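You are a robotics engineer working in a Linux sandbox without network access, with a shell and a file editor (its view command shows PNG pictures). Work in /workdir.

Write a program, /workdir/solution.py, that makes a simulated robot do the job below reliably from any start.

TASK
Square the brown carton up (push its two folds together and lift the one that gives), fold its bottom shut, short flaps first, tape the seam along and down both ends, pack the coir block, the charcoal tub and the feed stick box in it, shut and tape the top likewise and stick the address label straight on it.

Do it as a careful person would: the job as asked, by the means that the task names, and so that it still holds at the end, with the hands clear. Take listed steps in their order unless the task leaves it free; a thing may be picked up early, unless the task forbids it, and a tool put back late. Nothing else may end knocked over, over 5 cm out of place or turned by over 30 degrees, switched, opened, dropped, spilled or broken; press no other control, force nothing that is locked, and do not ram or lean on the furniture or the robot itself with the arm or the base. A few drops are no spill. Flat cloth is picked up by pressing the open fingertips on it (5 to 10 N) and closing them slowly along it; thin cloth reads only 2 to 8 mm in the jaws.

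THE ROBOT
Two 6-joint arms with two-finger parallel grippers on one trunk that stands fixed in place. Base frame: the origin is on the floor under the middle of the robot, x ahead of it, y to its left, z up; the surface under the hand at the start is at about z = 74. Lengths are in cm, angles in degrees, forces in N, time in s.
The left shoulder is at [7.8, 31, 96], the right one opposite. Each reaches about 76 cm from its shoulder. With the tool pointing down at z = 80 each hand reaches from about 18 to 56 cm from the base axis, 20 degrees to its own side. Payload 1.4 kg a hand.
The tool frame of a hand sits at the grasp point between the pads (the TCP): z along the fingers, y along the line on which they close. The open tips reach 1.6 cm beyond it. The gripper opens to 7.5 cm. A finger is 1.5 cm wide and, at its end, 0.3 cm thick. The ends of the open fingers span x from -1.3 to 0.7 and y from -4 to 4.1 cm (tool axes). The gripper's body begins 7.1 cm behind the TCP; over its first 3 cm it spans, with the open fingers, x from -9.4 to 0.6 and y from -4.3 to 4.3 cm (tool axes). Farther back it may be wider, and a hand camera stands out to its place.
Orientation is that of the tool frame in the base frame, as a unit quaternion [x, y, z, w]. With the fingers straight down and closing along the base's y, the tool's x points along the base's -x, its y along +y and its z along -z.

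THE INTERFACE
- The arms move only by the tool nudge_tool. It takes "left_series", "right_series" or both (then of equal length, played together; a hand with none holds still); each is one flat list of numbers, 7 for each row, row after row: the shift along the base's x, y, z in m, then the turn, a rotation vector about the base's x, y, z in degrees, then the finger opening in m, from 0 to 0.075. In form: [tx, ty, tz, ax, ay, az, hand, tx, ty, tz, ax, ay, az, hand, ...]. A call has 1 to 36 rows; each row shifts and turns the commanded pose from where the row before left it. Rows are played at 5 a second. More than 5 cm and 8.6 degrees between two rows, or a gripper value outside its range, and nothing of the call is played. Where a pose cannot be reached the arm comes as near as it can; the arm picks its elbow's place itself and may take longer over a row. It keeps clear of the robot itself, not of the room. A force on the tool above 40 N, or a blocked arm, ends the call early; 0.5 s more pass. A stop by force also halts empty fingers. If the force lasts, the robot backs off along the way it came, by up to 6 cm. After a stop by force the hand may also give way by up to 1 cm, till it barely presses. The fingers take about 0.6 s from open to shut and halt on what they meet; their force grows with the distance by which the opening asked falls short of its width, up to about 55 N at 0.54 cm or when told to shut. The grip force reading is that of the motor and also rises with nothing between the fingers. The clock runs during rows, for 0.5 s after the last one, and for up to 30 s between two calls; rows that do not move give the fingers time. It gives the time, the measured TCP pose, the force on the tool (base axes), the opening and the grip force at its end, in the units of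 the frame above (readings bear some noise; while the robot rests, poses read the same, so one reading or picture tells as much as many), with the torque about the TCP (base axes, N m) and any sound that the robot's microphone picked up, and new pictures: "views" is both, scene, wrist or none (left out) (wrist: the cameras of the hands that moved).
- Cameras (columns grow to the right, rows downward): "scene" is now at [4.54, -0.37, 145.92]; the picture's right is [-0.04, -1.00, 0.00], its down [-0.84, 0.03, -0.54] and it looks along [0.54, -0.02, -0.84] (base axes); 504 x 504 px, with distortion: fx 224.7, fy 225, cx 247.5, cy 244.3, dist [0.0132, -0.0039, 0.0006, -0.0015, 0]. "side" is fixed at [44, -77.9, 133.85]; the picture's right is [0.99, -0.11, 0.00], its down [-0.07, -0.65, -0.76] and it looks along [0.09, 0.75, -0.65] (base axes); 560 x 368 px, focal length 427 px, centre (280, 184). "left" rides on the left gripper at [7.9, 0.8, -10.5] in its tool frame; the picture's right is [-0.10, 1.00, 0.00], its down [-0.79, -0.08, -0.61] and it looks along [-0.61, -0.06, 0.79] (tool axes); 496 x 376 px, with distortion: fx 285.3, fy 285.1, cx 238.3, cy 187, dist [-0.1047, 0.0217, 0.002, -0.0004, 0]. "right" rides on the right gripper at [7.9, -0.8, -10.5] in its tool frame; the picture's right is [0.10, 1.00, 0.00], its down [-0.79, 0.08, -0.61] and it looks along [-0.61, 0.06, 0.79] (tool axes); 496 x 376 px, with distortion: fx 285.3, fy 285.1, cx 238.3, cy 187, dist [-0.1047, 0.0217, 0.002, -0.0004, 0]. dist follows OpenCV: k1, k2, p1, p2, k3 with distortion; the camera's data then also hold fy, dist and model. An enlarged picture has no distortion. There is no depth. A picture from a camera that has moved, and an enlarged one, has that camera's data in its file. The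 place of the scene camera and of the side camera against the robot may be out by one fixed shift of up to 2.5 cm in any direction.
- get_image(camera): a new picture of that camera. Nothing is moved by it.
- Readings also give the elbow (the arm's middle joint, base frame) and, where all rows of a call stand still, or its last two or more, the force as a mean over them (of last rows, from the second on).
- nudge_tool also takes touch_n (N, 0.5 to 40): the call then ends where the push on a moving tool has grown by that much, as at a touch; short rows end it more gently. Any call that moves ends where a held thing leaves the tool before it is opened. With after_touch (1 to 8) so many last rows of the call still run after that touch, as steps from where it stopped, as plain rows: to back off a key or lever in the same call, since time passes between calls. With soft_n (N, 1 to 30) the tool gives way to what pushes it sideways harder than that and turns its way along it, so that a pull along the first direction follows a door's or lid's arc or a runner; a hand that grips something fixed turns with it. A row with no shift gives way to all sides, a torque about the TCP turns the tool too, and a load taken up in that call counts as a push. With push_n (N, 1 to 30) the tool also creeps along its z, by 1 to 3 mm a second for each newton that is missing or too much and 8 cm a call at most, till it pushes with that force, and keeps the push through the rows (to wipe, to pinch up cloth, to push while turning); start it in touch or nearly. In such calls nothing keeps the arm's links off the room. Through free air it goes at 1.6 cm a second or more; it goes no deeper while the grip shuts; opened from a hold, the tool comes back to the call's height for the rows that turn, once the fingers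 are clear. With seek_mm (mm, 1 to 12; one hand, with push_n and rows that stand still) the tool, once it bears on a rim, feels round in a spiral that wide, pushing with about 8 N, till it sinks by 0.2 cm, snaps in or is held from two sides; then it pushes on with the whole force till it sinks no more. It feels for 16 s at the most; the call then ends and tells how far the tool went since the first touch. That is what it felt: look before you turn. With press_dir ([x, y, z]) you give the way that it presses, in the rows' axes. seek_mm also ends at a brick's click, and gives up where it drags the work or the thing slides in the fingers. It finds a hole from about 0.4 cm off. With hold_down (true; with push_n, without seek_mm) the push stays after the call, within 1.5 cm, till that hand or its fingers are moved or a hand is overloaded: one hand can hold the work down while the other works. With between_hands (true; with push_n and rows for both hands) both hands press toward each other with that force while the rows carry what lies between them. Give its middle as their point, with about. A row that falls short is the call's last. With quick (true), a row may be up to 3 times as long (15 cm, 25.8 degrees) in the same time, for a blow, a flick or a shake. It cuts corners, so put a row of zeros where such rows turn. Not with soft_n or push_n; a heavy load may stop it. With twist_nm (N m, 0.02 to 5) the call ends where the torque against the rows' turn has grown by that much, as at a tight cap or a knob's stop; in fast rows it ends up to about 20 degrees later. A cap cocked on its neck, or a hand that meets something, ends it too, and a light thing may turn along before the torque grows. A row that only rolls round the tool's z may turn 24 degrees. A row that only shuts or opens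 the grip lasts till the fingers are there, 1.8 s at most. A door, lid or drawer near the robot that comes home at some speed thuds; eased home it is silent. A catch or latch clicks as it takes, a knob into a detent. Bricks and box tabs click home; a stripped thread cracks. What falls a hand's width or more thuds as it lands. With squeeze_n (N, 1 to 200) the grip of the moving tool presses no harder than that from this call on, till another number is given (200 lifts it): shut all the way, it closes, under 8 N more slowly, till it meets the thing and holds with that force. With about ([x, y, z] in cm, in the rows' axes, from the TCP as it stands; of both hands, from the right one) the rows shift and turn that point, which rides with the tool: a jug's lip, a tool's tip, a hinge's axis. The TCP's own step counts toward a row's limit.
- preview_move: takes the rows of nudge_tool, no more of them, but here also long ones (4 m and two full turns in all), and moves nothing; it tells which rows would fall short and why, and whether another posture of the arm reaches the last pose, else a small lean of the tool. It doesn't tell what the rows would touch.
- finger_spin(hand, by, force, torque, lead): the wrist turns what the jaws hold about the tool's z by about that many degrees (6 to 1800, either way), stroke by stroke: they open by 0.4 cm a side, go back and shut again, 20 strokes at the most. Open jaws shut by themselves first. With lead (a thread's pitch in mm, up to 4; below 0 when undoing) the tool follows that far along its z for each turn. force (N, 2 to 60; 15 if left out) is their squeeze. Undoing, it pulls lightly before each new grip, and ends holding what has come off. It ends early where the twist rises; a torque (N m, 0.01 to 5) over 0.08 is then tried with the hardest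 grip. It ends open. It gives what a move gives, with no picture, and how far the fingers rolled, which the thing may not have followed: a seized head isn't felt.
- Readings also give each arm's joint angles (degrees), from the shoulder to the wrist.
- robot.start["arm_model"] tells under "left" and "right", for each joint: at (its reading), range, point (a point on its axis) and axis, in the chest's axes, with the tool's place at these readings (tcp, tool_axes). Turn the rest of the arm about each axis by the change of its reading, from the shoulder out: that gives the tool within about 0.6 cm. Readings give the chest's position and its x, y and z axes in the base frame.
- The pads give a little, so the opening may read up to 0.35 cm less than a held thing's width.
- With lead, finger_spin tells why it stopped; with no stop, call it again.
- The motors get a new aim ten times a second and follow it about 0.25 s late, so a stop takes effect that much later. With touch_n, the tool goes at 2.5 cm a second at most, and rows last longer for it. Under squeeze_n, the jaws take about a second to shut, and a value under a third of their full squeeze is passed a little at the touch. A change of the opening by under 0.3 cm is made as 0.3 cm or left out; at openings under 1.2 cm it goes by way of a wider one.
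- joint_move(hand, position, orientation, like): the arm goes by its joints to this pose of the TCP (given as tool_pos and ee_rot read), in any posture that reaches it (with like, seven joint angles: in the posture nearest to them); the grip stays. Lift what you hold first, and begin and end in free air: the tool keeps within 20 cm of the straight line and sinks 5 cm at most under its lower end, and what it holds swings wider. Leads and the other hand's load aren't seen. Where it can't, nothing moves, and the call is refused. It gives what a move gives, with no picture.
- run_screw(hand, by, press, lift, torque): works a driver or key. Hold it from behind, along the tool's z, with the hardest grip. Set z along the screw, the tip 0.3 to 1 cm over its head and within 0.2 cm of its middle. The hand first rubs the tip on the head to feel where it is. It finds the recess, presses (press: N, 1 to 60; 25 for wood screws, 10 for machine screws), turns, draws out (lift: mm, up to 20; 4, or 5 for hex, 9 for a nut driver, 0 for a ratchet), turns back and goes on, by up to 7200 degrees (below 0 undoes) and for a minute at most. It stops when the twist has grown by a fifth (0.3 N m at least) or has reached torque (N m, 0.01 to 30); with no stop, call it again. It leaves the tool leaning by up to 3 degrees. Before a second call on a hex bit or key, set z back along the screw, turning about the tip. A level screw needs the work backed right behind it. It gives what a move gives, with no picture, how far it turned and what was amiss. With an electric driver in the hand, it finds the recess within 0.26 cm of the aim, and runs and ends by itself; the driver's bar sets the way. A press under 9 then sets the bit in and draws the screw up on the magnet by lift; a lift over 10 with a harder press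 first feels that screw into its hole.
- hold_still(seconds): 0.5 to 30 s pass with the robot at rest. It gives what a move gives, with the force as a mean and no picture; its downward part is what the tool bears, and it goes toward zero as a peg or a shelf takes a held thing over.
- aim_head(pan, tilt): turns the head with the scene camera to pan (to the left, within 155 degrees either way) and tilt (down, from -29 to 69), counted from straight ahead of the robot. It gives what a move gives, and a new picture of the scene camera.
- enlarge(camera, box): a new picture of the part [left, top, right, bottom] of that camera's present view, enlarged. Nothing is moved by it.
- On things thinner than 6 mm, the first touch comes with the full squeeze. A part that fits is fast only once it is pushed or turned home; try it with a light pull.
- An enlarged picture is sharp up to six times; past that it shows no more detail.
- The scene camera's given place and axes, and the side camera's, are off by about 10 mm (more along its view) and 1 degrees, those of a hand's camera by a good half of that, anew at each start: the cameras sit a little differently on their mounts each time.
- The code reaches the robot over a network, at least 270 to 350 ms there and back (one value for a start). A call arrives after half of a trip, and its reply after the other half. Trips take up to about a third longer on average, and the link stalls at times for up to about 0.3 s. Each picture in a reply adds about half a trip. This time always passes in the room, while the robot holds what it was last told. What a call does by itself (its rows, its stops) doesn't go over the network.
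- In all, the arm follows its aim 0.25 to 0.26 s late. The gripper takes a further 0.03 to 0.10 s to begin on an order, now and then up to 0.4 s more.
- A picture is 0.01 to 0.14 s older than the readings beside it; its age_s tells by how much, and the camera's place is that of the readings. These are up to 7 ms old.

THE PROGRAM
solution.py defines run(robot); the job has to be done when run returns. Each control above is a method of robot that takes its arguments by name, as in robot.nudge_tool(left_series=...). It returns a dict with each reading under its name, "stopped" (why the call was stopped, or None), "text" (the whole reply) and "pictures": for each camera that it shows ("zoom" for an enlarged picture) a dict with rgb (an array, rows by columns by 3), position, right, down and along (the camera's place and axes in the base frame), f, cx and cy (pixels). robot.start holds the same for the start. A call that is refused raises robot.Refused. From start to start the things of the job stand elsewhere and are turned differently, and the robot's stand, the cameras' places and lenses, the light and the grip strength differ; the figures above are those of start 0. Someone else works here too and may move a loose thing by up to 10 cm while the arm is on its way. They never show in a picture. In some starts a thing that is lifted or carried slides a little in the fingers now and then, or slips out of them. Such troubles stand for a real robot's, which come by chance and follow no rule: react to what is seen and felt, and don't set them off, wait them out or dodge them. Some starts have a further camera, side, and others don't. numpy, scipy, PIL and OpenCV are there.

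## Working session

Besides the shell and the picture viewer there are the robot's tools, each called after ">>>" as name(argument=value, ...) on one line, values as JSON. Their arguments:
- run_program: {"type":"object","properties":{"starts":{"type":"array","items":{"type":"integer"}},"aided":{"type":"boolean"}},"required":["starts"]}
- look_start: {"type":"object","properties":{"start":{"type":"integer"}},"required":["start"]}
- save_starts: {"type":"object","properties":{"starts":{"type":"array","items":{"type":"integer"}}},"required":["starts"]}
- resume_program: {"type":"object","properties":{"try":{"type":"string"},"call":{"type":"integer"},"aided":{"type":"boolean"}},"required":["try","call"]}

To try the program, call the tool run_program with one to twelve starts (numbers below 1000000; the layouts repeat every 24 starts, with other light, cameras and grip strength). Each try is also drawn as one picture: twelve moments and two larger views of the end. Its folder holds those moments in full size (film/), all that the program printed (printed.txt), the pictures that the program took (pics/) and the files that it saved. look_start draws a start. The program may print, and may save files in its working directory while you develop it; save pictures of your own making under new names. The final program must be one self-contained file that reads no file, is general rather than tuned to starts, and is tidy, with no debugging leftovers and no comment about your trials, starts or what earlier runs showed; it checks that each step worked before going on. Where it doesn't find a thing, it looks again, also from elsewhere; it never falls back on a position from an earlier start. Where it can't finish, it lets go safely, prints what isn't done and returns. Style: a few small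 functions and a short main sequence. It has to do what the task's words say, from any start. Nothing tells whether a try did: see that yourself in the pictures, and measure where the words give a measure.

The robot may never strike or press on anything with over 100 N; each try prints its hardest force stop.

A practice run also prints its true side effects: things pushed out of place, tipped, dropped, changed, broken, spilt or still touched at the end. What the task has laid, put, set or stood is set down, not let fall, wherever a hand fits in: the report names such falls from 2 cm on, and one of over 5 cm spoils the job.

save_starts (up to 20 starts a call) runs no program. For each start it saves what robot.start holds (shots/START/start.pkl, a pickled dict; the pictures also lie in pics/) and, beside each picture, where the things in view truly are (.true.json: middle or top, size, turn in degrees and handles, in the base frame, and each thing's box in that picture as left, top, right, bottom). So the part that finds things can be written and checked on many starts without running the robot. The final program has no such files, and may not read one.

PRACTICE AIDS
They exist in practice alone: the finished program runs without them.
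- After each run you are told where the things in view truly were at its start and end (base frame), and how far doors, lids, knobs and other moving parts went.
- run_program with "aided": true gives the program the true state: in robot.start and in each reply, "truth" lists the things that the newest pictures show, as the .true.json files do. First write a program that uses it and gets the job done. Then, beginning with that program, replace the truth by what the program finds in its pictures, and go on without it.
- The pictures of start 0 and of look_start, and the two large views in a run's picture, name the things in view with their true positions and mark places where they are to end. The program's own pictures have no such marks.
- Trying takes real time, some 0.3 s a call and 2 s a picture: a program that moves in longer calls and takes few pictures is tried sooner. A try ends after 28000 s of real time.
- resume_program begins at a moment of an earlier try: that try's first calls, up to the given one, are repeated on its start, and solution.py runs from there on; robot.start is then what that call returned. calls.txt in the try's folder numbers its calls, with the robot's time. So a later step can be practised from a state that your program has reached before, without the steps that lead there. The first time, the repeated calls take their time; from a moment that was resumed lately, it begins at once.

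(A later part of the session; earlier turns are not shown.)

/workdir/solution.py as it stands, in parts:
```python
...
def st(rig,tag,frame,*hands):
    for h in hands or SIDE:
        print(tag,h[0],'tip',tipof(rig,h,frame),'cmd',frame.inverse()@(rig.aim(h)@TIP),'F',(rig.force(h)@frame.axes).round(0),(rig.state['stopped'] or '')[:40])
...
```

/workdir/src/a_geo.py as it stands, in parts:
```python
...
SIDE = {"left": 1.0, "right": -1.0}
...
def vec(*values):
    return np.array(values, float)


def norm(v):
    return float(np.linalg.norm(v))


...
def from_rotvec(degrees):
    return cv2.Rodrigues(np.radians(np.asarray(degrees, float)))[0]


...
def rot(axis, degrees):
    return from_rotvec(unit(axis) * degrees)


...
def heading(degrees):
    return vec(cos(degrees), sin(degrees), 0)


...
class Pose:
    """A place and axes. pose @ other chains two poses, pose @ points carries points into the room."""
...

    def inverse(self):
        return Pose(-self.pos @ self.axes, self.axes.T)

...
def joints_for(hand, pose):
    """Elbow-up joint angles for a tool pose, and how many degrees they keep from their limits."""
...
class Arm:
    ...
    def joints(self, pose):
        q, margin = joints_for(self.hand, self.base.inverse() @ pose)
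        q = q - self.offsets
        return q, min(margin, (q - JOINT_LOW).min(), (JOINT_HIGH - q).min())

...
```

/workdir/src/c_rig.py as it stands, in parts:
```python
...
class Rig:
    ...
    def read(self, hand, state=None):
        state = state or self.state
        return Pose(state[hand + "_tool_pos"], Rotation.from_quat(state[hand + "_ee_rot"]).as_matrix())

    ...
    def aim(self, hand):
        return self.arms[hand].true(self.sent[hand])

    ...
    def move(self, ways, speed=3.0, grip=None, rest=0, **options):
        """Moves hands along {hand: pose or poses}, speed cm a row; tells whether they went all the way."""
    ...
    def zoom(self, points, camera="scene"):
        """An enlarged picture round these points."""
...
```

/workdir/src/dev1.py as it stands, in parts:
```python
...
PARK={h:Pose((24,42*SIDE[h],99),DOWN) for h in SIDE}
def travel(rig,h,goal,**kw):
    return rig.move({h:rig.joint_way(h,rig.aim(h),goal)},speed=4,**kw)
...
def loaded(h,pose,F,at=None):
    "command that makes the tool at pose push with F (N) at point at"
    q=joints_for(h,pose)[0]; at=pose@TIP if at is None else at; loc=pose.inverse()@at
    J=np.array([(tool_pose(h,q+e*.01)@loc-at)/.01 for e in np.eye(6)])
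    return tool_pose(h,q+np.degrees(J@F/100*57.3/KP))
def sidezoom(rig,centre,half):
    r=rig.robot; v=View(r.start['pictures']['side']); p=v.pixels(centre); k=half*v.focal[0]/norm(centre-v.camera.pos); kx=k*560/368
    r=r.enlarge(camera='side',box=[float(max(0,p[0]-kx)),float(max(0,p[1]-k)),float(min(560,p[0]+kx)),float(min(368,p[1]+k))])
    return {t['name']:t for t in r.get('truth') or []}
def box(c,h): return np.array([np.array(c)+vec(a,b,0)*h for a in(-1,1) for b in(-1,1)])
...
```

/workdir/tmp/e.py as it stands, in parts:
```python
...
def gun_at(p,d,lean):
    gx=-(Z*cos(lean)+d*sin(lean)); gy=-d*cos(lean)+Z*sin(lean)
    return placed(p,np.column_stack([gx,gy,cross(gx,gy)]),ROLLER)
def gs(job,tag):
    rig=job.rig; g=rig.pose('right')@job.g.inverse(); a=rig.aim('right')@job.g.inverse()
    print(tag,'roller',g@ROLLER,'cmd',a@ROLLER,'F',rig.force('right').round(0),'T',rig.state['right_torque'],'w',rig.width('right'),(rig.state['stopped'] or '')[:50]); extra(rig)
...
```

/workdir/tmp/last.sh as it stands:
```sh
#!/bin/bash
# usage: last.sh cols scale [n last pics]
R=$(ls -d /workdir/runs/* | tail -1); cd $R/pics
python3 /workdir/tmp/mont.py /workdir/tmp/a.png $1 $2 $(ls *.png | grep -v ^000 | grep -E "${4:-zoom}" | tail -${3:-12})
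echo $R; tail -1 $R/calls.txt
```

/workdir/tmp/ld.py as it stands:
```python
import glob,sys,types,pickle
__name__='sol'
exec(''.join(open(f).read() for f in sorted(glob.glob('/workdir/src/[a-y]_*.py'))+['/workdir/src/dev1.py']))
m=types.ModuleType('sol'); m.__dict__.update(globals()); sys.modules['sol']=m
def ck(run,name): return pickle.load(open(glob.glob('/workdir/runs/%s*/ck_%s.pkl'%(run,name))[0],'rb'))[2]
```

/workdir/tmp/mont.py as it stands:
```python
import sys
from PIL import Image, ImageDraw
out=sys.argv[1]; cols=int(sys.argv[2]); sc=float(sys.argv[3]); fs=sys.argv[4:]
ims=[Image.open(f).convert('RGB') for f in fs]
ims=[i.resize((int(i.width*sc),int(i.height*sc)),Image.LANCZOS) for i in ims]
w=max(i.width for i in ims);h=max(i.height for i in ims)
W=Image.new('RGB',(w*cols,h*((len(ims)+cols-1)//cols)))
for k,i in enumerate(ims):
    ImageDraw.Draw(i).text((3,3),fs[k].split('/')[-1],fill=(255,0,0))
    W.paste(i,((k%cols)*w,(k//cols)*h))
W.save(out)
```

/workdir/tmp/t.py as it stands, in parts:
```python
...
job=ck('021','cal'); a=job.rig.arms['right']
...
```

View /workdir/tmp/a.png

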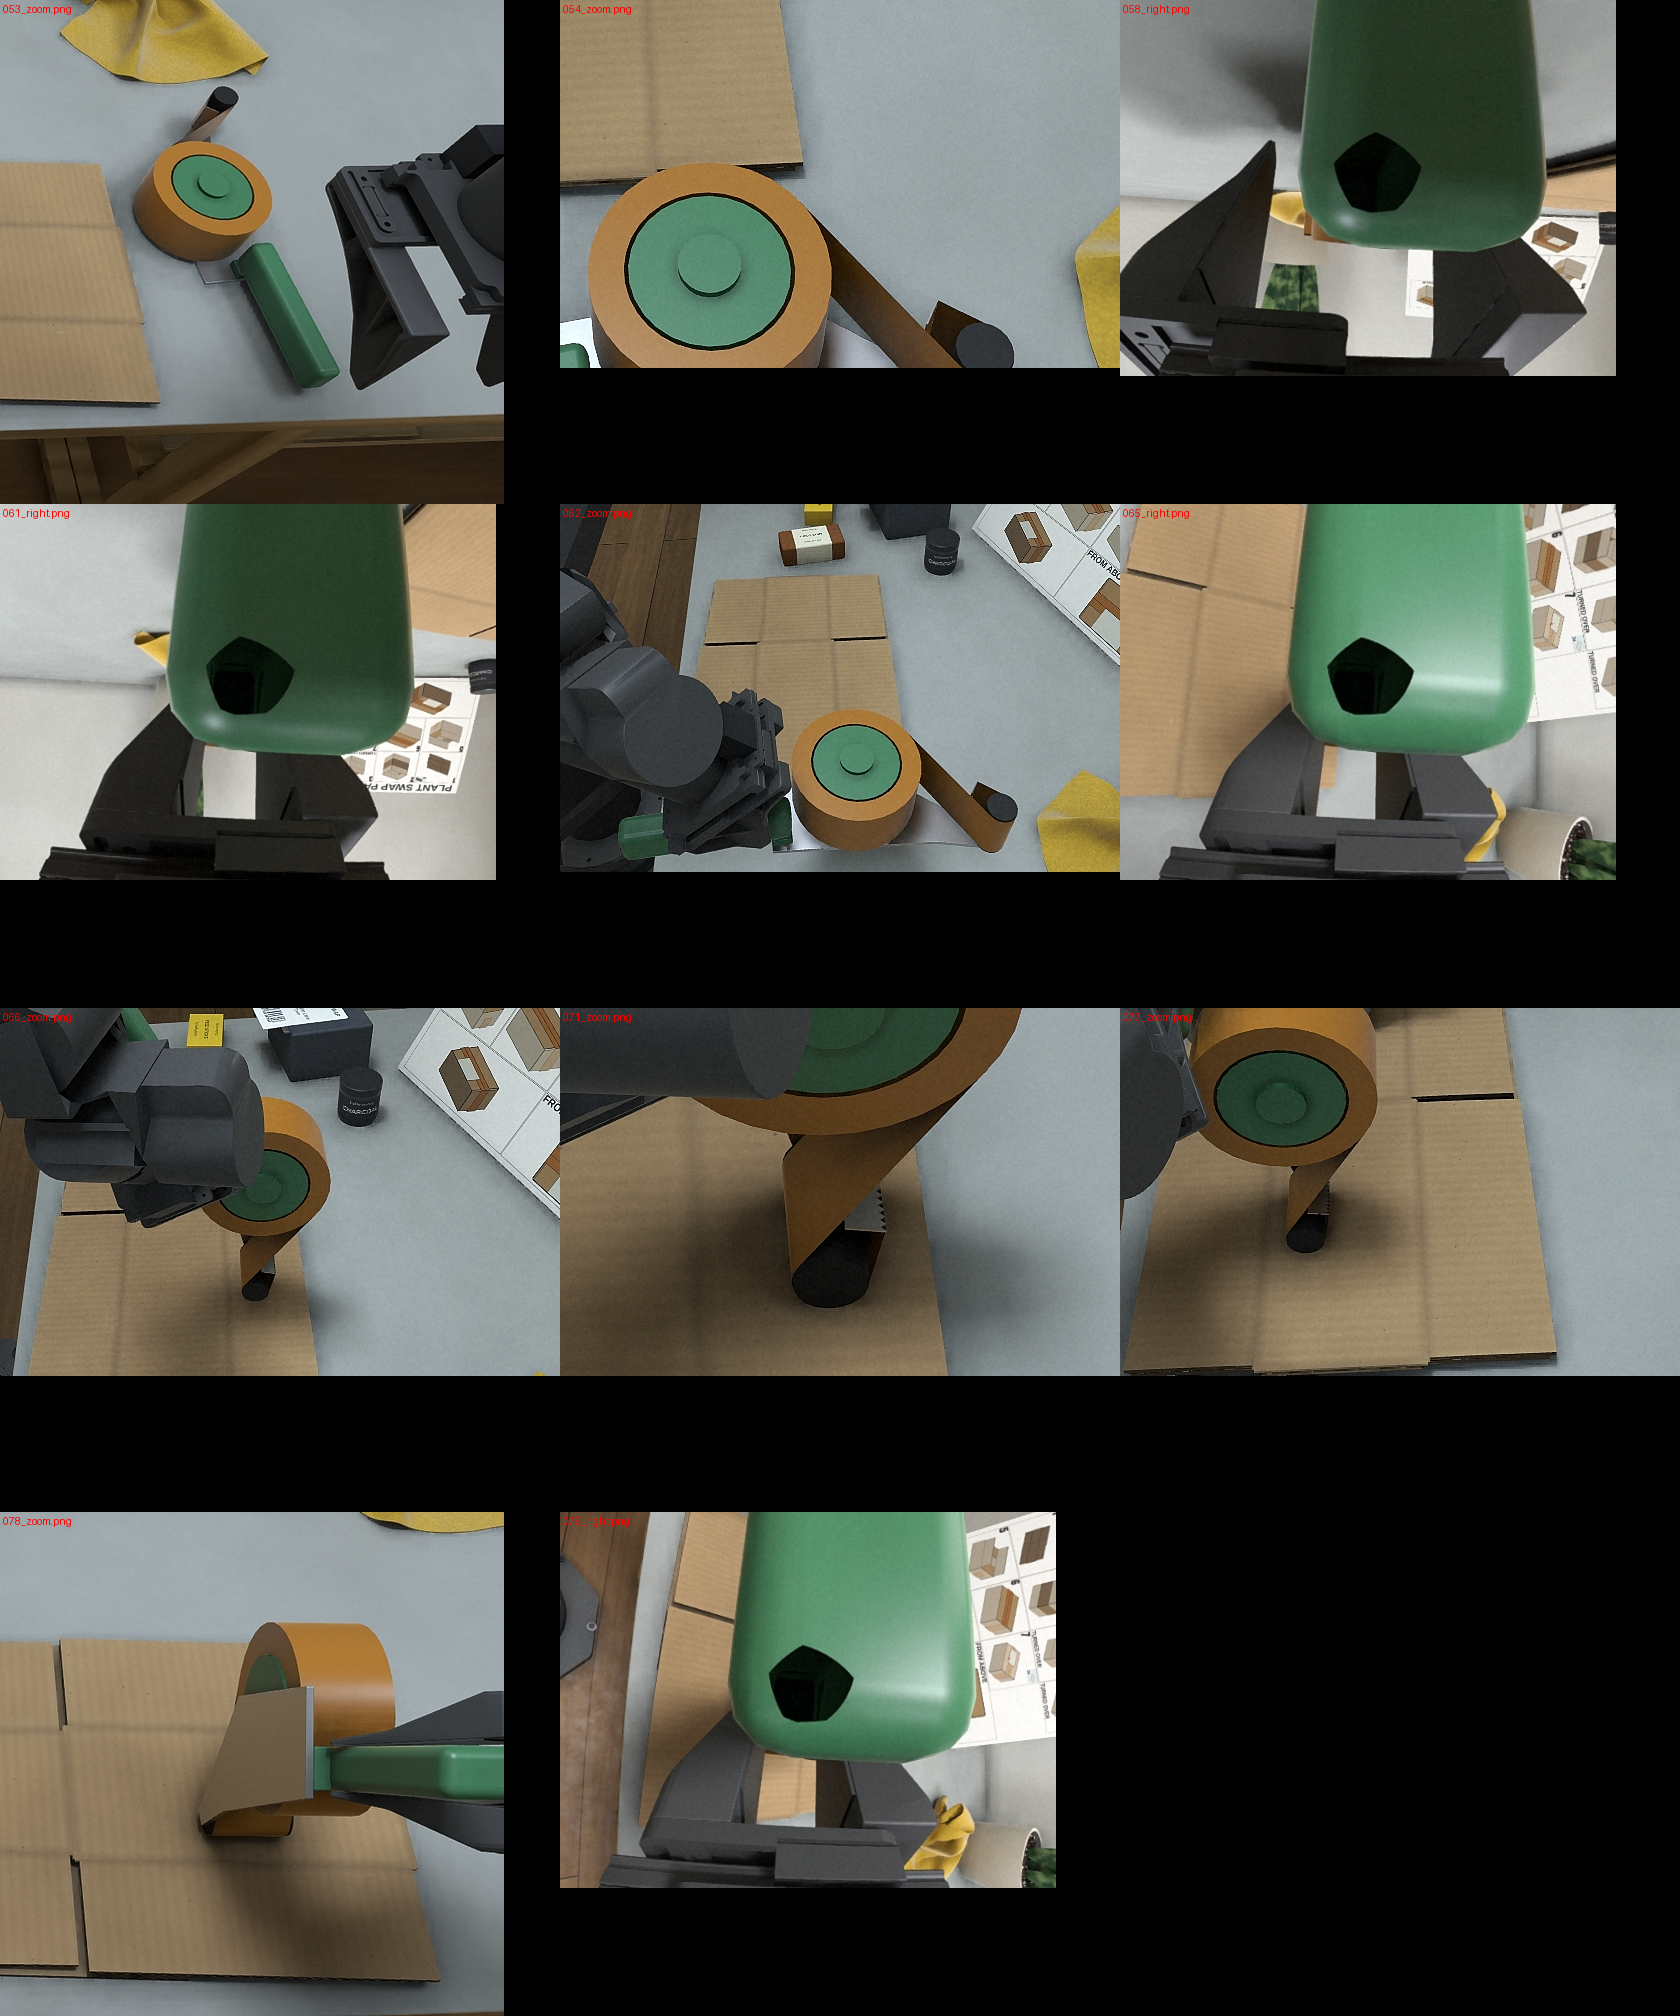

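```bash
cd /workdir && cat >> tmp/e.py <<'E'
def lay2(job):
    rig=job.rig; d=job.d
    for lean,s0,dz in((30,0,1.3),(0,4,1.0),(-30,10,1.0)):
        P=job.P+d*s0; dd=d if lean>=0 else rot(Z,-14)@d
        p=gun_at(P,dd,lean)@job.g; print(lean,rig.arms['right'].joints(p))
        rig.move({'right':rig.aim('right')+Z*3}); travel(rig,'right',p+Z*3)
        rig.move({'right':loaded('right',p,-Z*18,P)},speed=.4,rest=5); gs(job,'press')
        sidezoom(rig,P+Z*2,6)
        rig.move({'right':loaded('right',p+dd*6,-Z*18,P+dd*6)},speed=.6,rest=2); gs(job,'pull')
        sidezoom(rig,P+dd*3+Z*2,8); rig.zoom(box(P+dd*3,9))
E
./m lay2 024 lay
```

```text
resume 024_start0 call 58
```

>>> resume_program(try="024_start0", call=58)

```text
start 0: the program ran to its end; ended at 205 s after 22 calls; force stops 1, the hardest at 41 N; side effects: swap gun is still touched; picture: runs/025_start0/film.png
truly, at the start (base frame, cm): coir block middle [48.6, 3.6, 75.8], turned 7.0 degrees; brown carton inside top [40.8, -13.5, 81.8], turned -93.0 degrees; charcoal tub middle [68.4, -2.0, 76.8], turned -6.0 degrees; feed stick box middle [50.8, 15.9, 75.5], turned -97.0 degrees; address label middle [62.9, 12.0, 81.5], turned -83.0 degrees; brown carton back bottom flap middle [35.5, -28.2, 75.1], turned to 0.0 degrees (shut 90.0, open 0.0); brown carton front bottom flap middle [36.3, -13.2, 74.2], turned to 0.0 degrees (shut 90.0, open 0.0); brown carton right bottom flap middle [35.7, -31.7, 74.4], turned to -0.0 degrees (shut 90.0, open 0.0); brown carton left bottom flap middle [36.9, -9.7, 74.8], turned to 0.0 degrees (shut 90.0, open 0.0); brown carton back wall middle [44.4, -28.7, 75.1], turned to 178.0 degrees (shut 90.0, open 0.0); brown carton right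 wall middle [44.1, -32.2, 74.4], turned to 2.0 degrees (shut 90.0, open 0.0); brown carton left wall middle [45.4, -10.2, 74.8], turned to 2.0 degrees (shut 90.0, open 0.0); brown carton back top flap middle [53.2, -29.2, 75.1], turned to 0.0 degrees (shut 90.0, open 0.0); brown carton front top flap middle [54.1, -14.2, 74.2], turned to 0.0 degrees (shut 90.0, open 0.0); brown carton left top flap middle [53.9, -10.7, 74.8], turned to 0.0 degrees (shut 90.0, open 0.0); green tape gun middle [46.9, -49.0, 76.9], turned 5.0 degrees
truly, at the end (base frame, cm): brown carton middle [45.5, -14.0, 74.2], turned -94.0 degrees; coir block middle [48.6, 3.6, 75.8], turned 7.0 degrees; brown carton inside top [41.1, -13.7, 81.8], turned -94.0 degrees; charcoal tub middle [68.4, -2.0, 76.8], turned -6.0 degrees; feed stick box middle [50.8, 15.9, 75.5], turned -97.0 degrees; address label middle [62.9, 12.0, 81.5], turned -83.0 degrees; brown carton left wall middle [45.8, -10.5, 74.8], turned to 2.0 degrees (shut 90.0, open 0.0); green tape gun middle [55.5, -37.9, 89.0], turned -58.0 degrees; brown carton left bottom flap middle [37.3, -9.9, 74.8], turned to 0.0 degrees (shut 90.0, open 0.0); brown carton left top flap middle [54.3, -11.2, 74.8], turned to 0.0 degrees (shut 90.0, open 0.0); brown carton front bottom flap middle [36.7, -13.4, 74.2], turned to 0.0 degrees (shut 90.0, open 0.0); brown carton front top flap middle [54.4, -14.7, 74.2], turned to 0.0 degrees (shut 90.0, open 0.0); brown carton back top flap middle [53.2, -29.7, 75.1], turned to 0.4 degrees (shut 90.0, open 0.0); brown carton back wall middle [44.3, -29.0, 75.1], turned to 178.0 degrees (shut 90.0, open 0.0); brown carton right wall middle [44.1, -32.5, 74.4], turned to 2.0 degrees (shut 90.0,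 open 0.0); brown carton back bottom flap middle [35.5, -28.3, 75.1], turned to 0.0 degrees (shut 90.0, open 0.0)
truly, parts that move: brown carton back bottom flap turns from 90 (shut) to 0 (open) degrees: 0 at the start, 0 to 0 on the way, 0 at the end; brown carton front bottom flap turns from 90 (shut) to 0 (open) degrees: 0 at the start, 0 to 0 on the way, 0 at the end; brown carton right bottom flap turns from 90 (shut) to 0 (open) degrees: -0 at the start, -0 to -0 on the way, 0 at the end; brown carton left bottom flap turns from 90 (shut) to 0 (open) degrees: 0 at the start, 0 to 0 on the way, 0 at the end; brown carton back wall turns from 90 (shut) to 0 (open) degrees: 178 at the start, 178 to 178 on the way, 178 at the end; brown carton right wall turns from 90 (shut) to 0 (open) degrees: 2 at the start, 2 to 2 on the way, 2 at the end; brown carton left wall turns from 90 (shut) to 0 (open) degrees: 2 at the start, 2 to 2 on the way, 2 at the end; brown carton back top flap turns from 90 (shut) to 0 (open) degrees: 0 at the start, 0 to 0.6 on the way, 0.4 at the end
30 (array([-19.82,  23.51, 104.18,  39.17, -49.69,  65.3 ]), np.float64(36.535940007579114))
press roller [ 50.62 -25.76  73.95] cmd [ 41.68 -31.93  67.58] F [-3. -0. 28.] T [-0.63, -1.87, -0.15] w 2.35 
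pull roller [ 46.49 -26.58  74.35] cmd [ 36.52 -31.58  68.81] F [ 2. -1. 16.] T [0.19, -2.19, 0.0] w 2.36 
0 (array([-16.1 ,  55.44,  46.  ,  90.63, -42.05,  70.47]), np.float64(-3.0506103498271386))
  !! call 67 ['right hand out of reach, approached as far as the arm can: row 12 (row 12: joint 4 at its end (1 is at the shoulder); short by 1.0 cm and 1.0 degrees)'] [[-17.5, 46.9, 0.0, 56.4, 86.8, 51.9, 69.6]]
press roller [ 49.62 -26.46  74.56] cmd [ 48.32 -34.21  69.47] F [ 0.  3. 23.] T [-0.67, 0.7, 0.07] w 2.35 
pull roller [ 41.24 -28.36  73.69] cmd [ 42.71 -33.87  70.52] F [ 3.  2. 12.] T [-0.3, 0.62, -0.09] w 2.19 
-30 (array([-19.13,  80.35,  12.94, 117.91, -42.36,  86.01]), np.float64(-30.323259362677604))
  !! call 74 ['right hand out of reach, approached as far as the arm can: row 3 (row 3: joint 4 at its end (1 is at the shoulder); short by 0.5 cm and 2.0 degrees)'] [[-18.2, 48.9, 0.0, 61.0, 86.4, 55.7, 70.8]]
  !! call 76 ["right hand out of reach, approached as far as the arm can: row 16 (row 16: the arm would meet the robot's body; short by 0.5 cm and 1.0 degrees)"] [[-51.5, 41.8, 0.0, 156.2, -56.8, 5.4, 75.2]]
press roller [ 47.55 -34.43  74.69] cmd [ 47.55 -34.43  74.69] F [ 3. -0. 16.] T [-1.58, -2.46, 0.33] w 2.53 
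     right hand out of reach, approached as far as the arm can: row 16 (row 16: the arm would meet the robot's body; short by 0.5 cm and 1.0 degrees)
  !! call 78 ['stops so far: 1, the hardest at 41 N', 'stopped in row 24 (right hand): the force on the tool passed its limit at 41 N (the readings are from after the stop); the commanded pose is now the measured one'] [[-25.2, 32.9, 0.0, 107.8, 6.1, 38.1, 84.2]]
pull roller [ 61.35 -36.03  73.39] cmd [ 61.35 -36.03  73.39] F [-2.  1.  7.] T [-0.71, -0.32, 0.0] w 2.19 stopped in row 24 (right hand): the force on the t
-- lay2 done, call 80, t 204
```

```bash
cd /workdir && tmp/last.sh 3 .9 9 'zoom'
```

```text
/workdir/runs/025_start0
80 204.7 s enlarge
```

View /workdir/tmp/a.png

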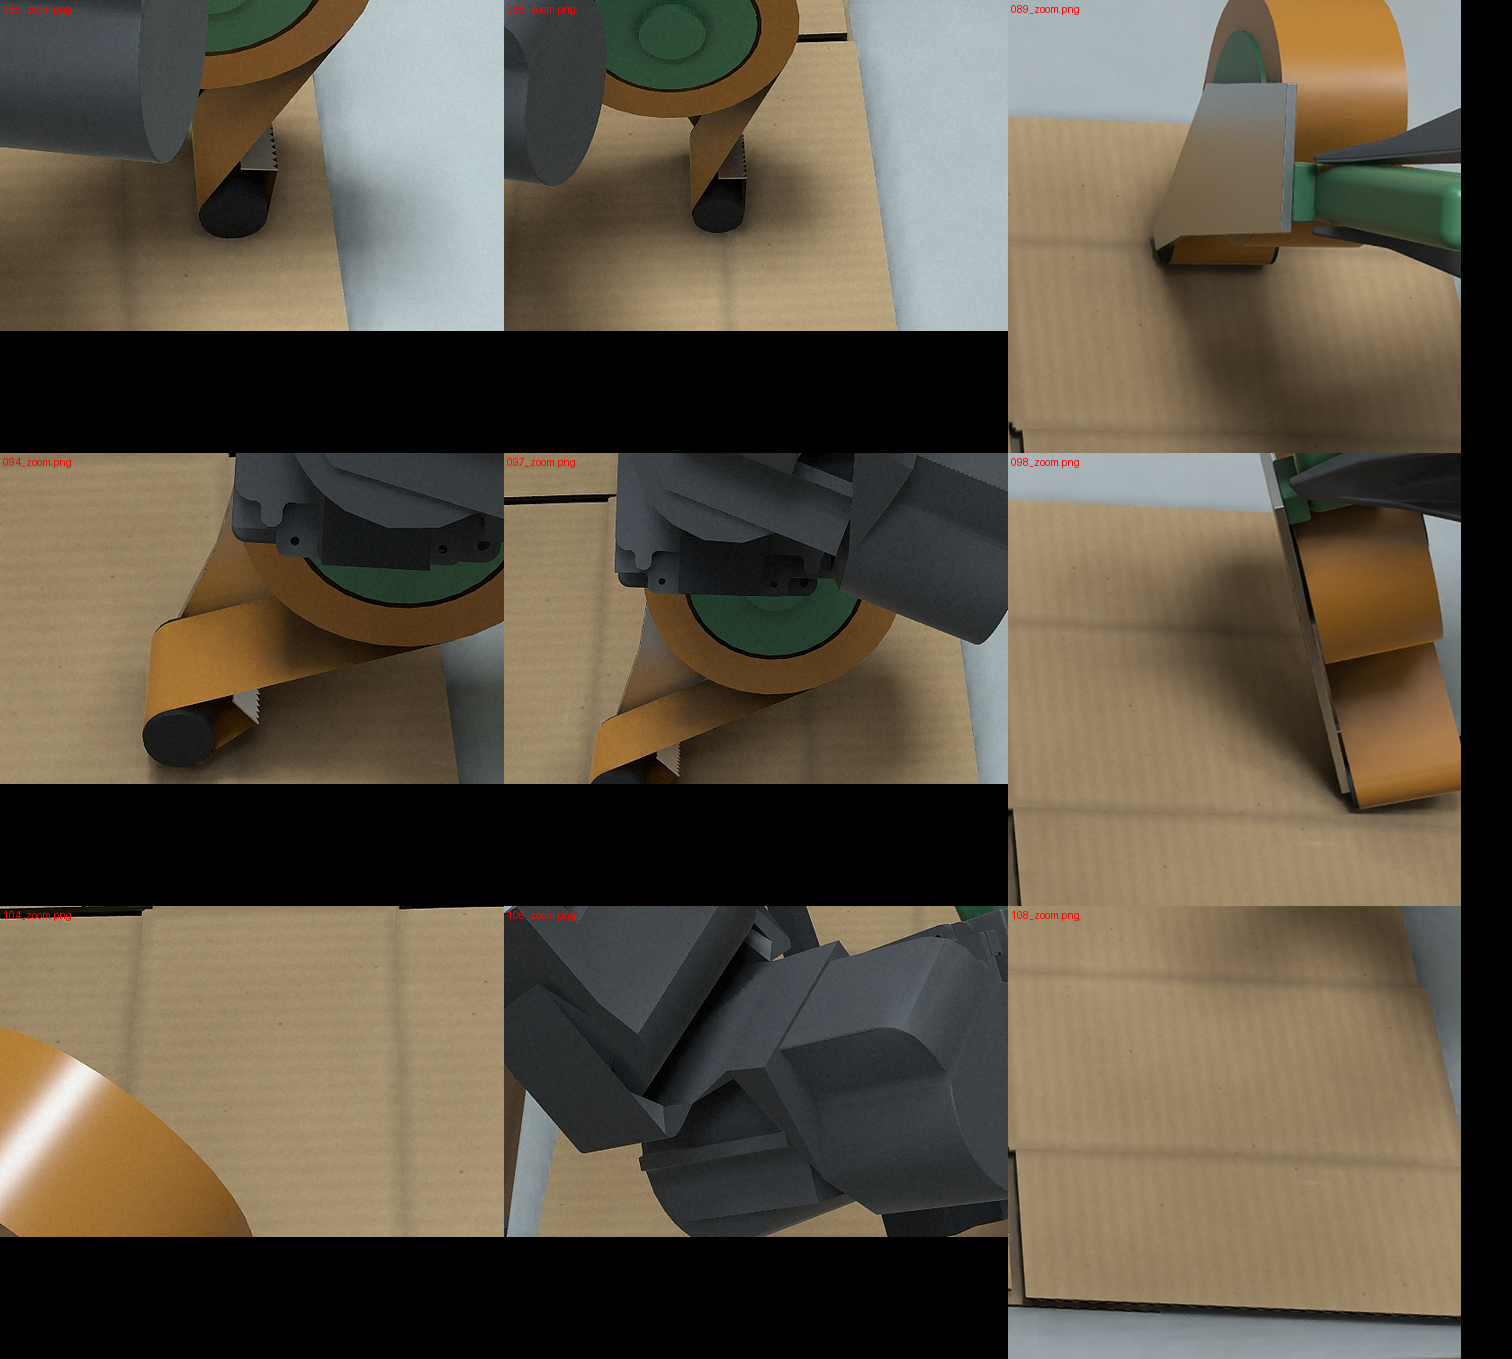

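```bash
cd /workdir && cat > tmp/t.py <<'E'
exec(open('/workdir/tmp/ld.py').read()); exec(open('/workdir/tmp/e.py').read())
job=ck('024','pick'); a=job.rig.arms['right']
for v in (3.5,-15):
 for lean in (30,0,-20,-35):
  print(v,lean,[[int(a.joints(gun_at(job.flat@vec(u,v,2.4),heading(yaw),lean)@job.g)[1]) for u in (2,-4,-10)] for yaw in (130,140,150,160,170,177)])
E
python3 tmp/t.py
```

```text
3.5 30 [[-40, -47, -57], [-30, -36, -45], [-20, -25, -32], [-9, -13, -20], [2, -1, -7], [11, 8, 2]]
3.5 0 [[-43, -46, -50], [-32, -35, -38], [-20, -23, -26], [-8, -10, -13], [4, 2, 0], [14, 11, 8]]
3.5 -20 [[-42, -43, -45], [-30, -31, -32], [-17, -18, -19], [-4, -5, -7], [-6, 7, 5], [-14, 6, 13]]
3.5 -35 [[-41, -40, -40], [-26, -26, -26], [-12, -12, -13], [-12, 0, -1], [-30, -19, 5], [-40, -24, -7]]
-15 30 [[-15, -17, -20], [-3, -2, 0], [10, 13, 12], [26, 25, 19], [37, 35, 28], [35, 35, 31]]
-15 0 [[-12, -8, -2], [0, 4, 11], [13, 18, 24], [27, 29, 29], [13, 18, 19], [3, 10, 13]]
-15 -20 [[-7, -1, 5], [5, 9, 15], [5, 13, 17], [-22, 0, 7], [-27, -12, -1], [-30, -24, -6]]
-15 -35 [[-1, 3, 10], [-13, 3, 9], [-25, -13, -1], [-30, -32, -12], [-41, -36, -23], [-47, -38, -35]]
```

```bash
cd /workdir && cat >> tmp/e.py <<'E'
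def lay3(job):
    rig=job.rig
    travel(rig,'left',rig.aim('left')+Z*12); travel(rig,'left',PARK['left'])
    for lean,u,v,yaw in((10,3,3.5,177),(-20,-3,3.5,177),(-37,-5,-15,133)):
        P=job.flat@vec(u,v,2.3); dd=heading(yaw)
        p=gun_at(P,dd,lean)@job.g
        rig.move({'right':rig.aim('right')+Z*4}); travel(rig,'right',p+Z*4)
        rig.move({'right':p-Z*2},speed=.3,touch_n=8); p=rig.aim('right')-Z*.9
        rig.move({'right':p},rest=5); gs(job,'press')
        sidezoom(rig,P+Z*2,6)
        rig.move({'right':p+dd*6},speed=.6,rest=2); gs(job,'pull')
        sidezoom(rig,P+dd*3+Z*2,8); rig.zoom(box(P+dd*3,9))
E
./m lay3 024 pick
```

```text
resume 024_start0 call 49
```

>>> resume_program(try="024_start0", call=49)

```text
start 0: the program ran to its end; ended at 148 s after 4 calls; force stops 0; side effects: swap gun is still touched; picture: runs/026_start0/film.png
truly, at the start (base frame, cm): coir block middle [48.6, 3.6, 75.8], turned 7.0 degrees; brown carton inside top [40.8, -13.5, 81.8], turned -93.0 degrees; charcoal tub middle [68.4, -2.0, 76.8], turned -6.0 degrees; feed stick box middle [50.8, 15.9, 75.5], turned -97.0 degrees; address label middle [62.9, 12.0, 81.5], turned -83.0 degrees; brown carton back bottom flap middle [35.5, -28.2, 75.1], turned to 0.0 degrees (shut 90.0, open 0.0); brown carton front bottom flap middle [36.3, -13.2, 74.2], turned to 0.0 degrees (shut 90.0, open 0.0); brown carton right bottom flap middle [35.7, -31.7, 74.4], turned to -0.0 degrees (shut 90.0, open 0.0); brown carton left bottom flap middle [36.9, -9.7, 74.8], turned to 0.0 degrees (shut 90.0, open 0.0); brown carton back wall middle [44.4, -28.7, 75.1], turned to 178.0 degrees (shut 90.0, open 0.0); brown carton right wall middle [44.1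, -32.2, 74.4], turned to 2.0 degrees (shut 90.0, open 0.0); brown carton left wall middle [45.4, -10.2, 74.8], turned to 2.0 degrees (shut 90.0, open 0.0); brown carton back top flap middle [53.2, -29.2, 75.1], turned to 0.0 degrees (shut 90.0, open 0.0); brown carton front top flap middle [54.1, -14.2, 74.2], turned to 0.0 degrees (shut 90.0, open 0.0); brown carton left top flap middle [53.9, -10.7, 74.8], turned to 0.0 degrees (shut 90.0, open 0.0); green tape gun middle [46.9, -49.0, 76.9], turned 5.0 degrees
truly, at the end (base frame, cm): brown carton middle [45.3, -13.9, 74.2], turned -93.0 degrees; coir block middle [48.6, 3.6, 75.8], turned 7.0 degrees; brown carton inside top [40.9, -13.6, 81.8], turned -93.0 degrees; charcoal tub middle [68.4, -2.0, 76.8], turned -6.0 degrees; feed stick box middle [50.8, 15.9, 75.5], turned -97.0 degrees; address label middle [62.9, 12.0, 81.5], turned -83.0 degrees; green tape gun middle [50.0, -11.4, 94.2], turned -24.0 degrees; brown carton left wall middle [45.5, -10.4, 74.8], turned to 2.0 degrees (shut 90.0, open 0.0); brown carton left top flap middle [54.0, -10.9, 74.8], turned to 0.0 degrees (shut 90.0, open 0.0); brown carton front top flap middle [54.2, -14.4, 74.2], turned to 0.0 degrees (shut 90.0, open 0.0); brown carton left bottom flap middle [37.0, -9.9, 74.8], turned to 0.0 degrees (shut 90.0, open 0.0); brown carton front bottom flap middle [36.4, -13.4, 74.2], turned to 0.0 degrees (shut 90.0, open 0.0); brown carton back wall middle [44.4, -28.9, 75.1], turned to 178.0 degrees (shut 90.0, open 0.0); brown carton back top flap middle [53.3, -29.4, 75.1], turned to 0.0 degrees (shut 90.0, open 0.0); brown carton back bottom flap middle [35.5, -28.3, 75.1], turned to 0.0 degrees (shut 90.0, open 0.0); brown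 carton right wall middle [44.2, -32.4, 74.4], turned to 2.0 degrees (shut 90.0, open 0.0)
truly, parts that move: brown carton back bottom flap turns from 90 (shut) to 0 (open) degrees: 0 at the start, 0 to 0 on the way, 0 at the end; brown carton front bottom flap turns from 90 (shut) to 0 (open) degrees: 0 at the start, 0 to 0 on the way, 0 at the end; brown carton right bottom flap turns from 90 (shut) to 0 (open) degrees: -0 at the start, -0 to -0 on the way, -0 at the end; brown carton left bottom flap turns from 90 (shut) to 0 (open) degrees: 0 at the start, 0 to 0 on the way, 0 at the end; brown carton back wall turns from 90 (shut) to 0 (open) degrees: 178 at the start, 178 to 178 on the way, 178 at the end; brown carton right wall turns from 90 (shut) to 0 (open) degrees: 2 at the start, 2 to 2 on the way, 2 at the end; brown carton left wall turns from 90 (shut) to 0 (open) degrees: 2 at the start, 2 to 2 on the way, 2 at the end; brown carton back top flap turns from 90 (shut) to 0 (open) degrees: 0 at the start, 0 to 0 on the way, 0 at the end
Traceback (most recent call last):
  File "solution.py", line 688, in run
    step(job); job.rig.robot=None
    ~~~~^^^^^
  File "solution.py", line 656, in lay3
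    rig.move({'right':p-Z*2},speed=.3,touch_n=8); p=rig.aim('right')-Z*.9
                      ~^~~~
TypeError: unsupported operand type(s) for -: 'Pose' and 'float'
```

```bash
cd /workdir && tmp/last.sh 3 .8 9 'zoom'
```

```text
/workdir/runs/026_start0
53 148.2 s nudge_tooltmp/last.sh: line 3: cd: /workdir/runs/026_start0/pics: No such file or directory
ls: cannot access '*.png': No such file or directory
Traceback (most recent call last):
  File "/workdir/tmp/mont.py", line 6, in <module>
    w=max(i.width for i in ims);h=max(i.height for i in ims)
ValueError: max() iterable argument is empty
```

View /workdir/tmp/a.png

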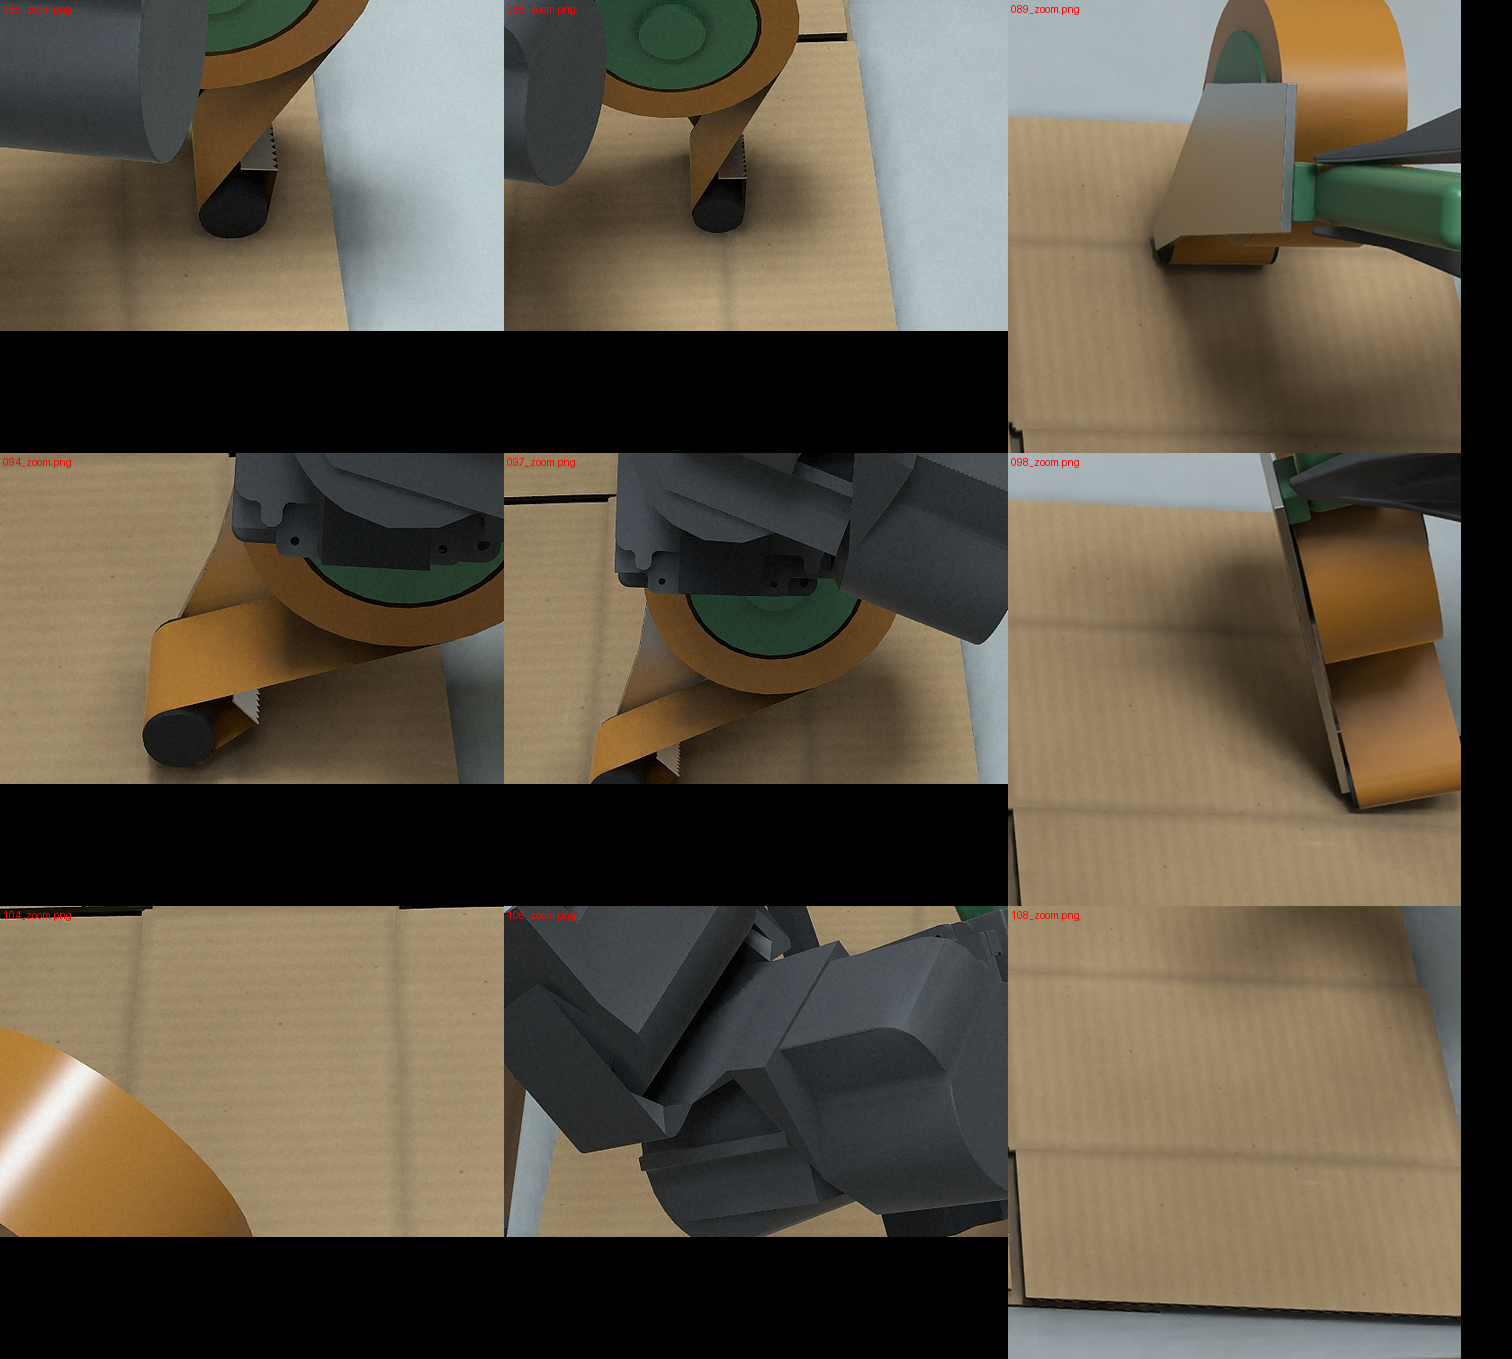

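```bash
cd /workdir && python3 - <<'E'
s=open('src/a_geo.py').read()
s=s.replace('''    def inverse(self):''','''    def __sub__(self, shift):
        return Pose(self.pos - shift, self.axes)

    def inverse(self):''')
open('src/a_geo.py','w').write(s)
E
cat > tmp/dry.py <<'E'
"""dry run of solution.py on a kinematic mock (no contacts; pictures are the start's)"""
import sys,os,pickle,copy,numpy as np
os.makedirs('/tmp/dry',exist_ok=True); os.chdir('/tmp/dry')
g={'__name__':'sol'}; exec(compile(open('/workdir/solution.py').read(),'solution.py','exec'),g); globals().update({k:v for k,v in g.items() if k[0]!='_'})
class Refused(Exception): pass
class Mock:
    Refused=Refused
    def __init__(s):
        g['_reg']()
        if g['_RESUME']: n,s.s0,job=pickle.load(open(g['_RESUME'],'rb')); st=job.rig.state
        else: st=s.s0=pickle.load(open('/workdir/shots/%s/start.pkl'%(sys.argv[1] if sys.argv[1:] else 0),'rb'))
        s.start=dict(st); s.st=dict(st)
        s.p={h:(job.rig.sent[h] if g['_RESUME'] else Pose(st[h+'_tool_pos'],Rotation.from_quat(st[h+'_ee_rot']).as_matrix())) for h in SIDE}
    def out(s,**k):
        for h,p in s.p.items(): s.st[h+'_tool_pos']=list(p.pos); s.st[h+'_ee_rot']=list(Rotation.from_matrix(p.axes).as_quat())
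        s.st.update(stopped=None,text=''); return dict(s.st,**k)
    def nudge_tool(s,**k):
        text=''
        for h in SIDE:
            if h+'_series' in k:
                R=np.reshape(k[h+'_series'],(-1,7)); assert 1<=len(R)<=36
                for r in R:
                    assert norm(r[:3])<=.05 and norm(r[3:6])<=8.6,('row too long',r)
                    s.p[h]=Pose(s.p[h].pos+r[:3]*100,from_rotvec(r[3:6])@s.p[h].axes); q,m=joints_for(h,s.p[h])
                    if m<-2.5 and not text: text='!'; print('   DRY: limit',h,q.round(0),round(m))
                s.st[h+'_gripper_width']=R[-1,6]*100; s.st['t']+=len(R)*.2/(1+('left_series' in k and 'right_series' in k))
        return s.out()
    def get_image(s,camera): return s.out(pictures={camera:s.s0['pictures'][camera]})
    def enlarge(s,camera,box): return s.out(pictures={'zoom':s.s0['pictures'][camera]})
    def __getattr__(s,n): return lambda **k: s.out()
import io,contextlib
b=io.StringIO()
with contextlib.redirect_stdout(b): g['run'](Mock())
o=b.getvalue().split('\n'); tb=[i for i,l in enumerate(o) if 'Traceback' in l or l.startswith('  File')]
print('\n'.join([l for l in (o[:tb[0]] if tb else o) if 'DRY' in l or l.startswith('--') or '+v' in sys.argv]+(o[tb[0]:] if tb else [])))
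E
echo "if '+nodry' not in fl: os.system('python3 tmp/dry.py 0'+(' +v' if '+v' in fl else ''))" >> m; ./m lay3 024 pick
```

```text
   DRY: limit right [  6.  59.  36.  95. -46. 101.] -7
   DRY: limit right [  6.  59.  37.  94. -46. 101.] -6
-- lay3 done, call 75, t 174
resume 024_start0 call 49
```

```bash
cd /workdir && sed -i 's/(-20,-3,3.5,177)/(-15,-4,3.5,177)/' tmp/e.py && ./m lay3 024 pick
```

```text
-- lay3 done, call 75, t 173
resume 024_start0 call 49
```

>>> resume_program(try="024_start0", call=49)

```text
start 0: the program ran to its end; ended at 189 s after 26 calls; force stops 0; side effects: swap gun is still touched; picture: runs/027_start0/film.png
truly, at the start (base frame, cm): coir block middle [48.6, 3.6, 75.8], turned 7.0 degrees; brown carton inside top [40.8, -13.5, 81.8], turned -93.0 degrees; charcoal tub middle [68.4, -2.0, 76.8], turned -6.0 degrees; feed stick box middle [50.8, 15.9, 75.5], turned -97.0 degrees; address label middle [62.9, 12.0, 81.5], turned -83.0 degrees; brown carton back bottom flap middle [35.5, -28.2, 75.1], turned to 0.0 degrees (shut 90.0, open 0.0); brown carton front bottom flap middle [36.3, -13.2, 74.2], turned to 0.0 degrees (shut 90.0, open 0.0); brown carton right bottom flap middle [35.7, -31.7, 74.4], turned to -0.0 degrees (shut 90.0, open 0.0); brown carton left bottom flap middle [36.9, -9.7, 74.8], turned to 0.0 degrees (shut 90.0, open 0.0); brown carton back wall middle [44.4, -28.7, 75.1], turned to 178.0 degrees (shut 90.0, open 0.0); brown carton right wall middle [44.1, -32.2, 74.4], turned to 2.0 degrees (shut 90.0, open 0.0); brown carton left wall middle [45.4, -10.2, 74.8], turned to 2.0 degrees (shut 90.0, open 0.0); brown carton back top flap middle [53.2, -29.2, 75.1], turned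 to 0.0 degrees (shut 90.0, open 0.0); brown carton front top flap middle [54.1, -14.2, 74.2], turned to 0.0 degrees (shut 90.0, open 0.0); brown carton left top flap middle [53.9, -10.7, 74.8], turned to 0.0 degrees (shut 90.0, open 0.0); green tape gun middle [46.9, -49.0, 76.9], turned 5.0 degrees
truly, at the end (base frame, cm): brown carton middle [45.3, -13.9, 74.6], turned -93.0 degrees; coir block middle [48.6, 3.6, 75.8], turned 7.0 degrees; brown carton inside top [40.8, -13.9, 82.2], turned -93.0 degrees; charcoal tub middle [68.4, -2.0, 76.8], turned -6.0 degrees; feed stick box middle [50.8, 15.9, 75.5], turned -97.0 degrees; address label middle [62.9, 12.0, 81.5], turned -83.0 degrees; green tape gun middle [43.8, -32.5, 83.8], turned 128.0 degrees; brown carton right wall middle [44.2, -32.4, 74.2], turned to 2.0 degrees (shut 90.0, open 0.0); brown carton back wall middle [44.4, -28.9, 74.9], turned to 178.0 degrees (shut 90.0, open 0.0); brown carton right top flap middle [52.7, -32.9, 74.2], turned to 0.0 degrees (shut 90.0, open 0.0); brown carton back top flap middle [53.3, -29.4, 74.9], turned to 0.0 degrees (shut 90.0, open 0.0); brown carton right bottom flap middle [35.7, -31.9, 74.2], turned to 0.0 degrees (shut 90.0, open 0.0); brown carton back bottom flap middle [35.5, -28.4, 74.9], turned to 0.0 degrees (shut 90.0, open 0.0); brown carton front top flap middle [54.2, -14.4, 74.6], turned to 0.0 degrees (shut 90.0, open 0.0); brown carton front bottom flap middle [36.4, -13.4, 74.6], turned to 0.0 degrees (shut 90.0, open 0.0); brown carton left wall middle [45.5, -10.4, 75.3], turned to 2.0 degrees (shut 90.0, open 0.0)
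truly, parts that move: brown carton back bottom flap turns from 90 (shut) to 0 (open) degrees: 0 at the start, 0 to 0 on the way, 0 at the end; brown carton front bottom flap turns from 90 (shut) to 0 (open) degrees: 0 at the start, 0 to 0 on the way, 0 at the end; brown carton right bottom flap turns from 90 (shut) to 0 (open) degrees: -0 at the start, -0 to -0 on the way, 0 at the end; brown carton left bottom flap turns from 90 (shut) to 0 (open) degrees: 0 at the start, 0 to 0 on the way, 0 at the end; brown carton back wall turns from 90 (shut) to 0 (open) degrees: 178 at the start, 178 to 178 on the way, 178 at the end; brown carton right wall turns from 90 (shut) to 0 (open) degrees: 2 at the start, 2 to 2 on the way, 2 at the end; brown carton left wall turns from 90 (shut) to 0 (open) degrees: 2 at the start, 2 to 2 on the way, 2 at the end; brown carton back top flap turns from 90 (shut) to 0 (open) degrees: 0 at the start, 0 to 0 on the way, 0 at the end
press roller [48.19 -9.26 75.97] cmd [ 47.85 -10.25  75.17] F [-0. -1.  7.] T [-0.33, 0.27, 0.01] w 2.18 
pull roller [43.28 -8.93 76.02] cmd [41.86 -9.94 75.17] F [ 5. -1.  4.] T [-0.11, -0.02, 0.09] w 2.18 
press roller [ 41.54 -12.32  76.91] cmd [ 41.63 -12.28  76.77] F [ 1.  0. -3.] T [0.06, 0.0, 0.02] w 2.18 
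pull roller [ 35.53 -11.89  76.76] cmd [ 35.64 -11.96  76.77] F [ 3. -0. -4.] T [0.08, 0.03, 0.02] w 2.18 
press roller [ 39.12 -26.16  76.37] cmd [ 38.76 -26.57  75.53] F [ 0. -1.  3.] T [0.13, 0.13, 0.03] w 2.18 
pull roller [ 35.41 -21.72  76.52] cmd [ 34.67 -22.18  75.53] F [ 1. -3.  4.] T [-0.03, 0.31, 0.05] w 2.18 
-- lay3 done, call 75, t 187
```

```bash
cd /workdir && tmp/last.sh 3 .8 9 'zoom'
```

```text
/workdir/runs/027_start0
75 188.2 s enlarge
```

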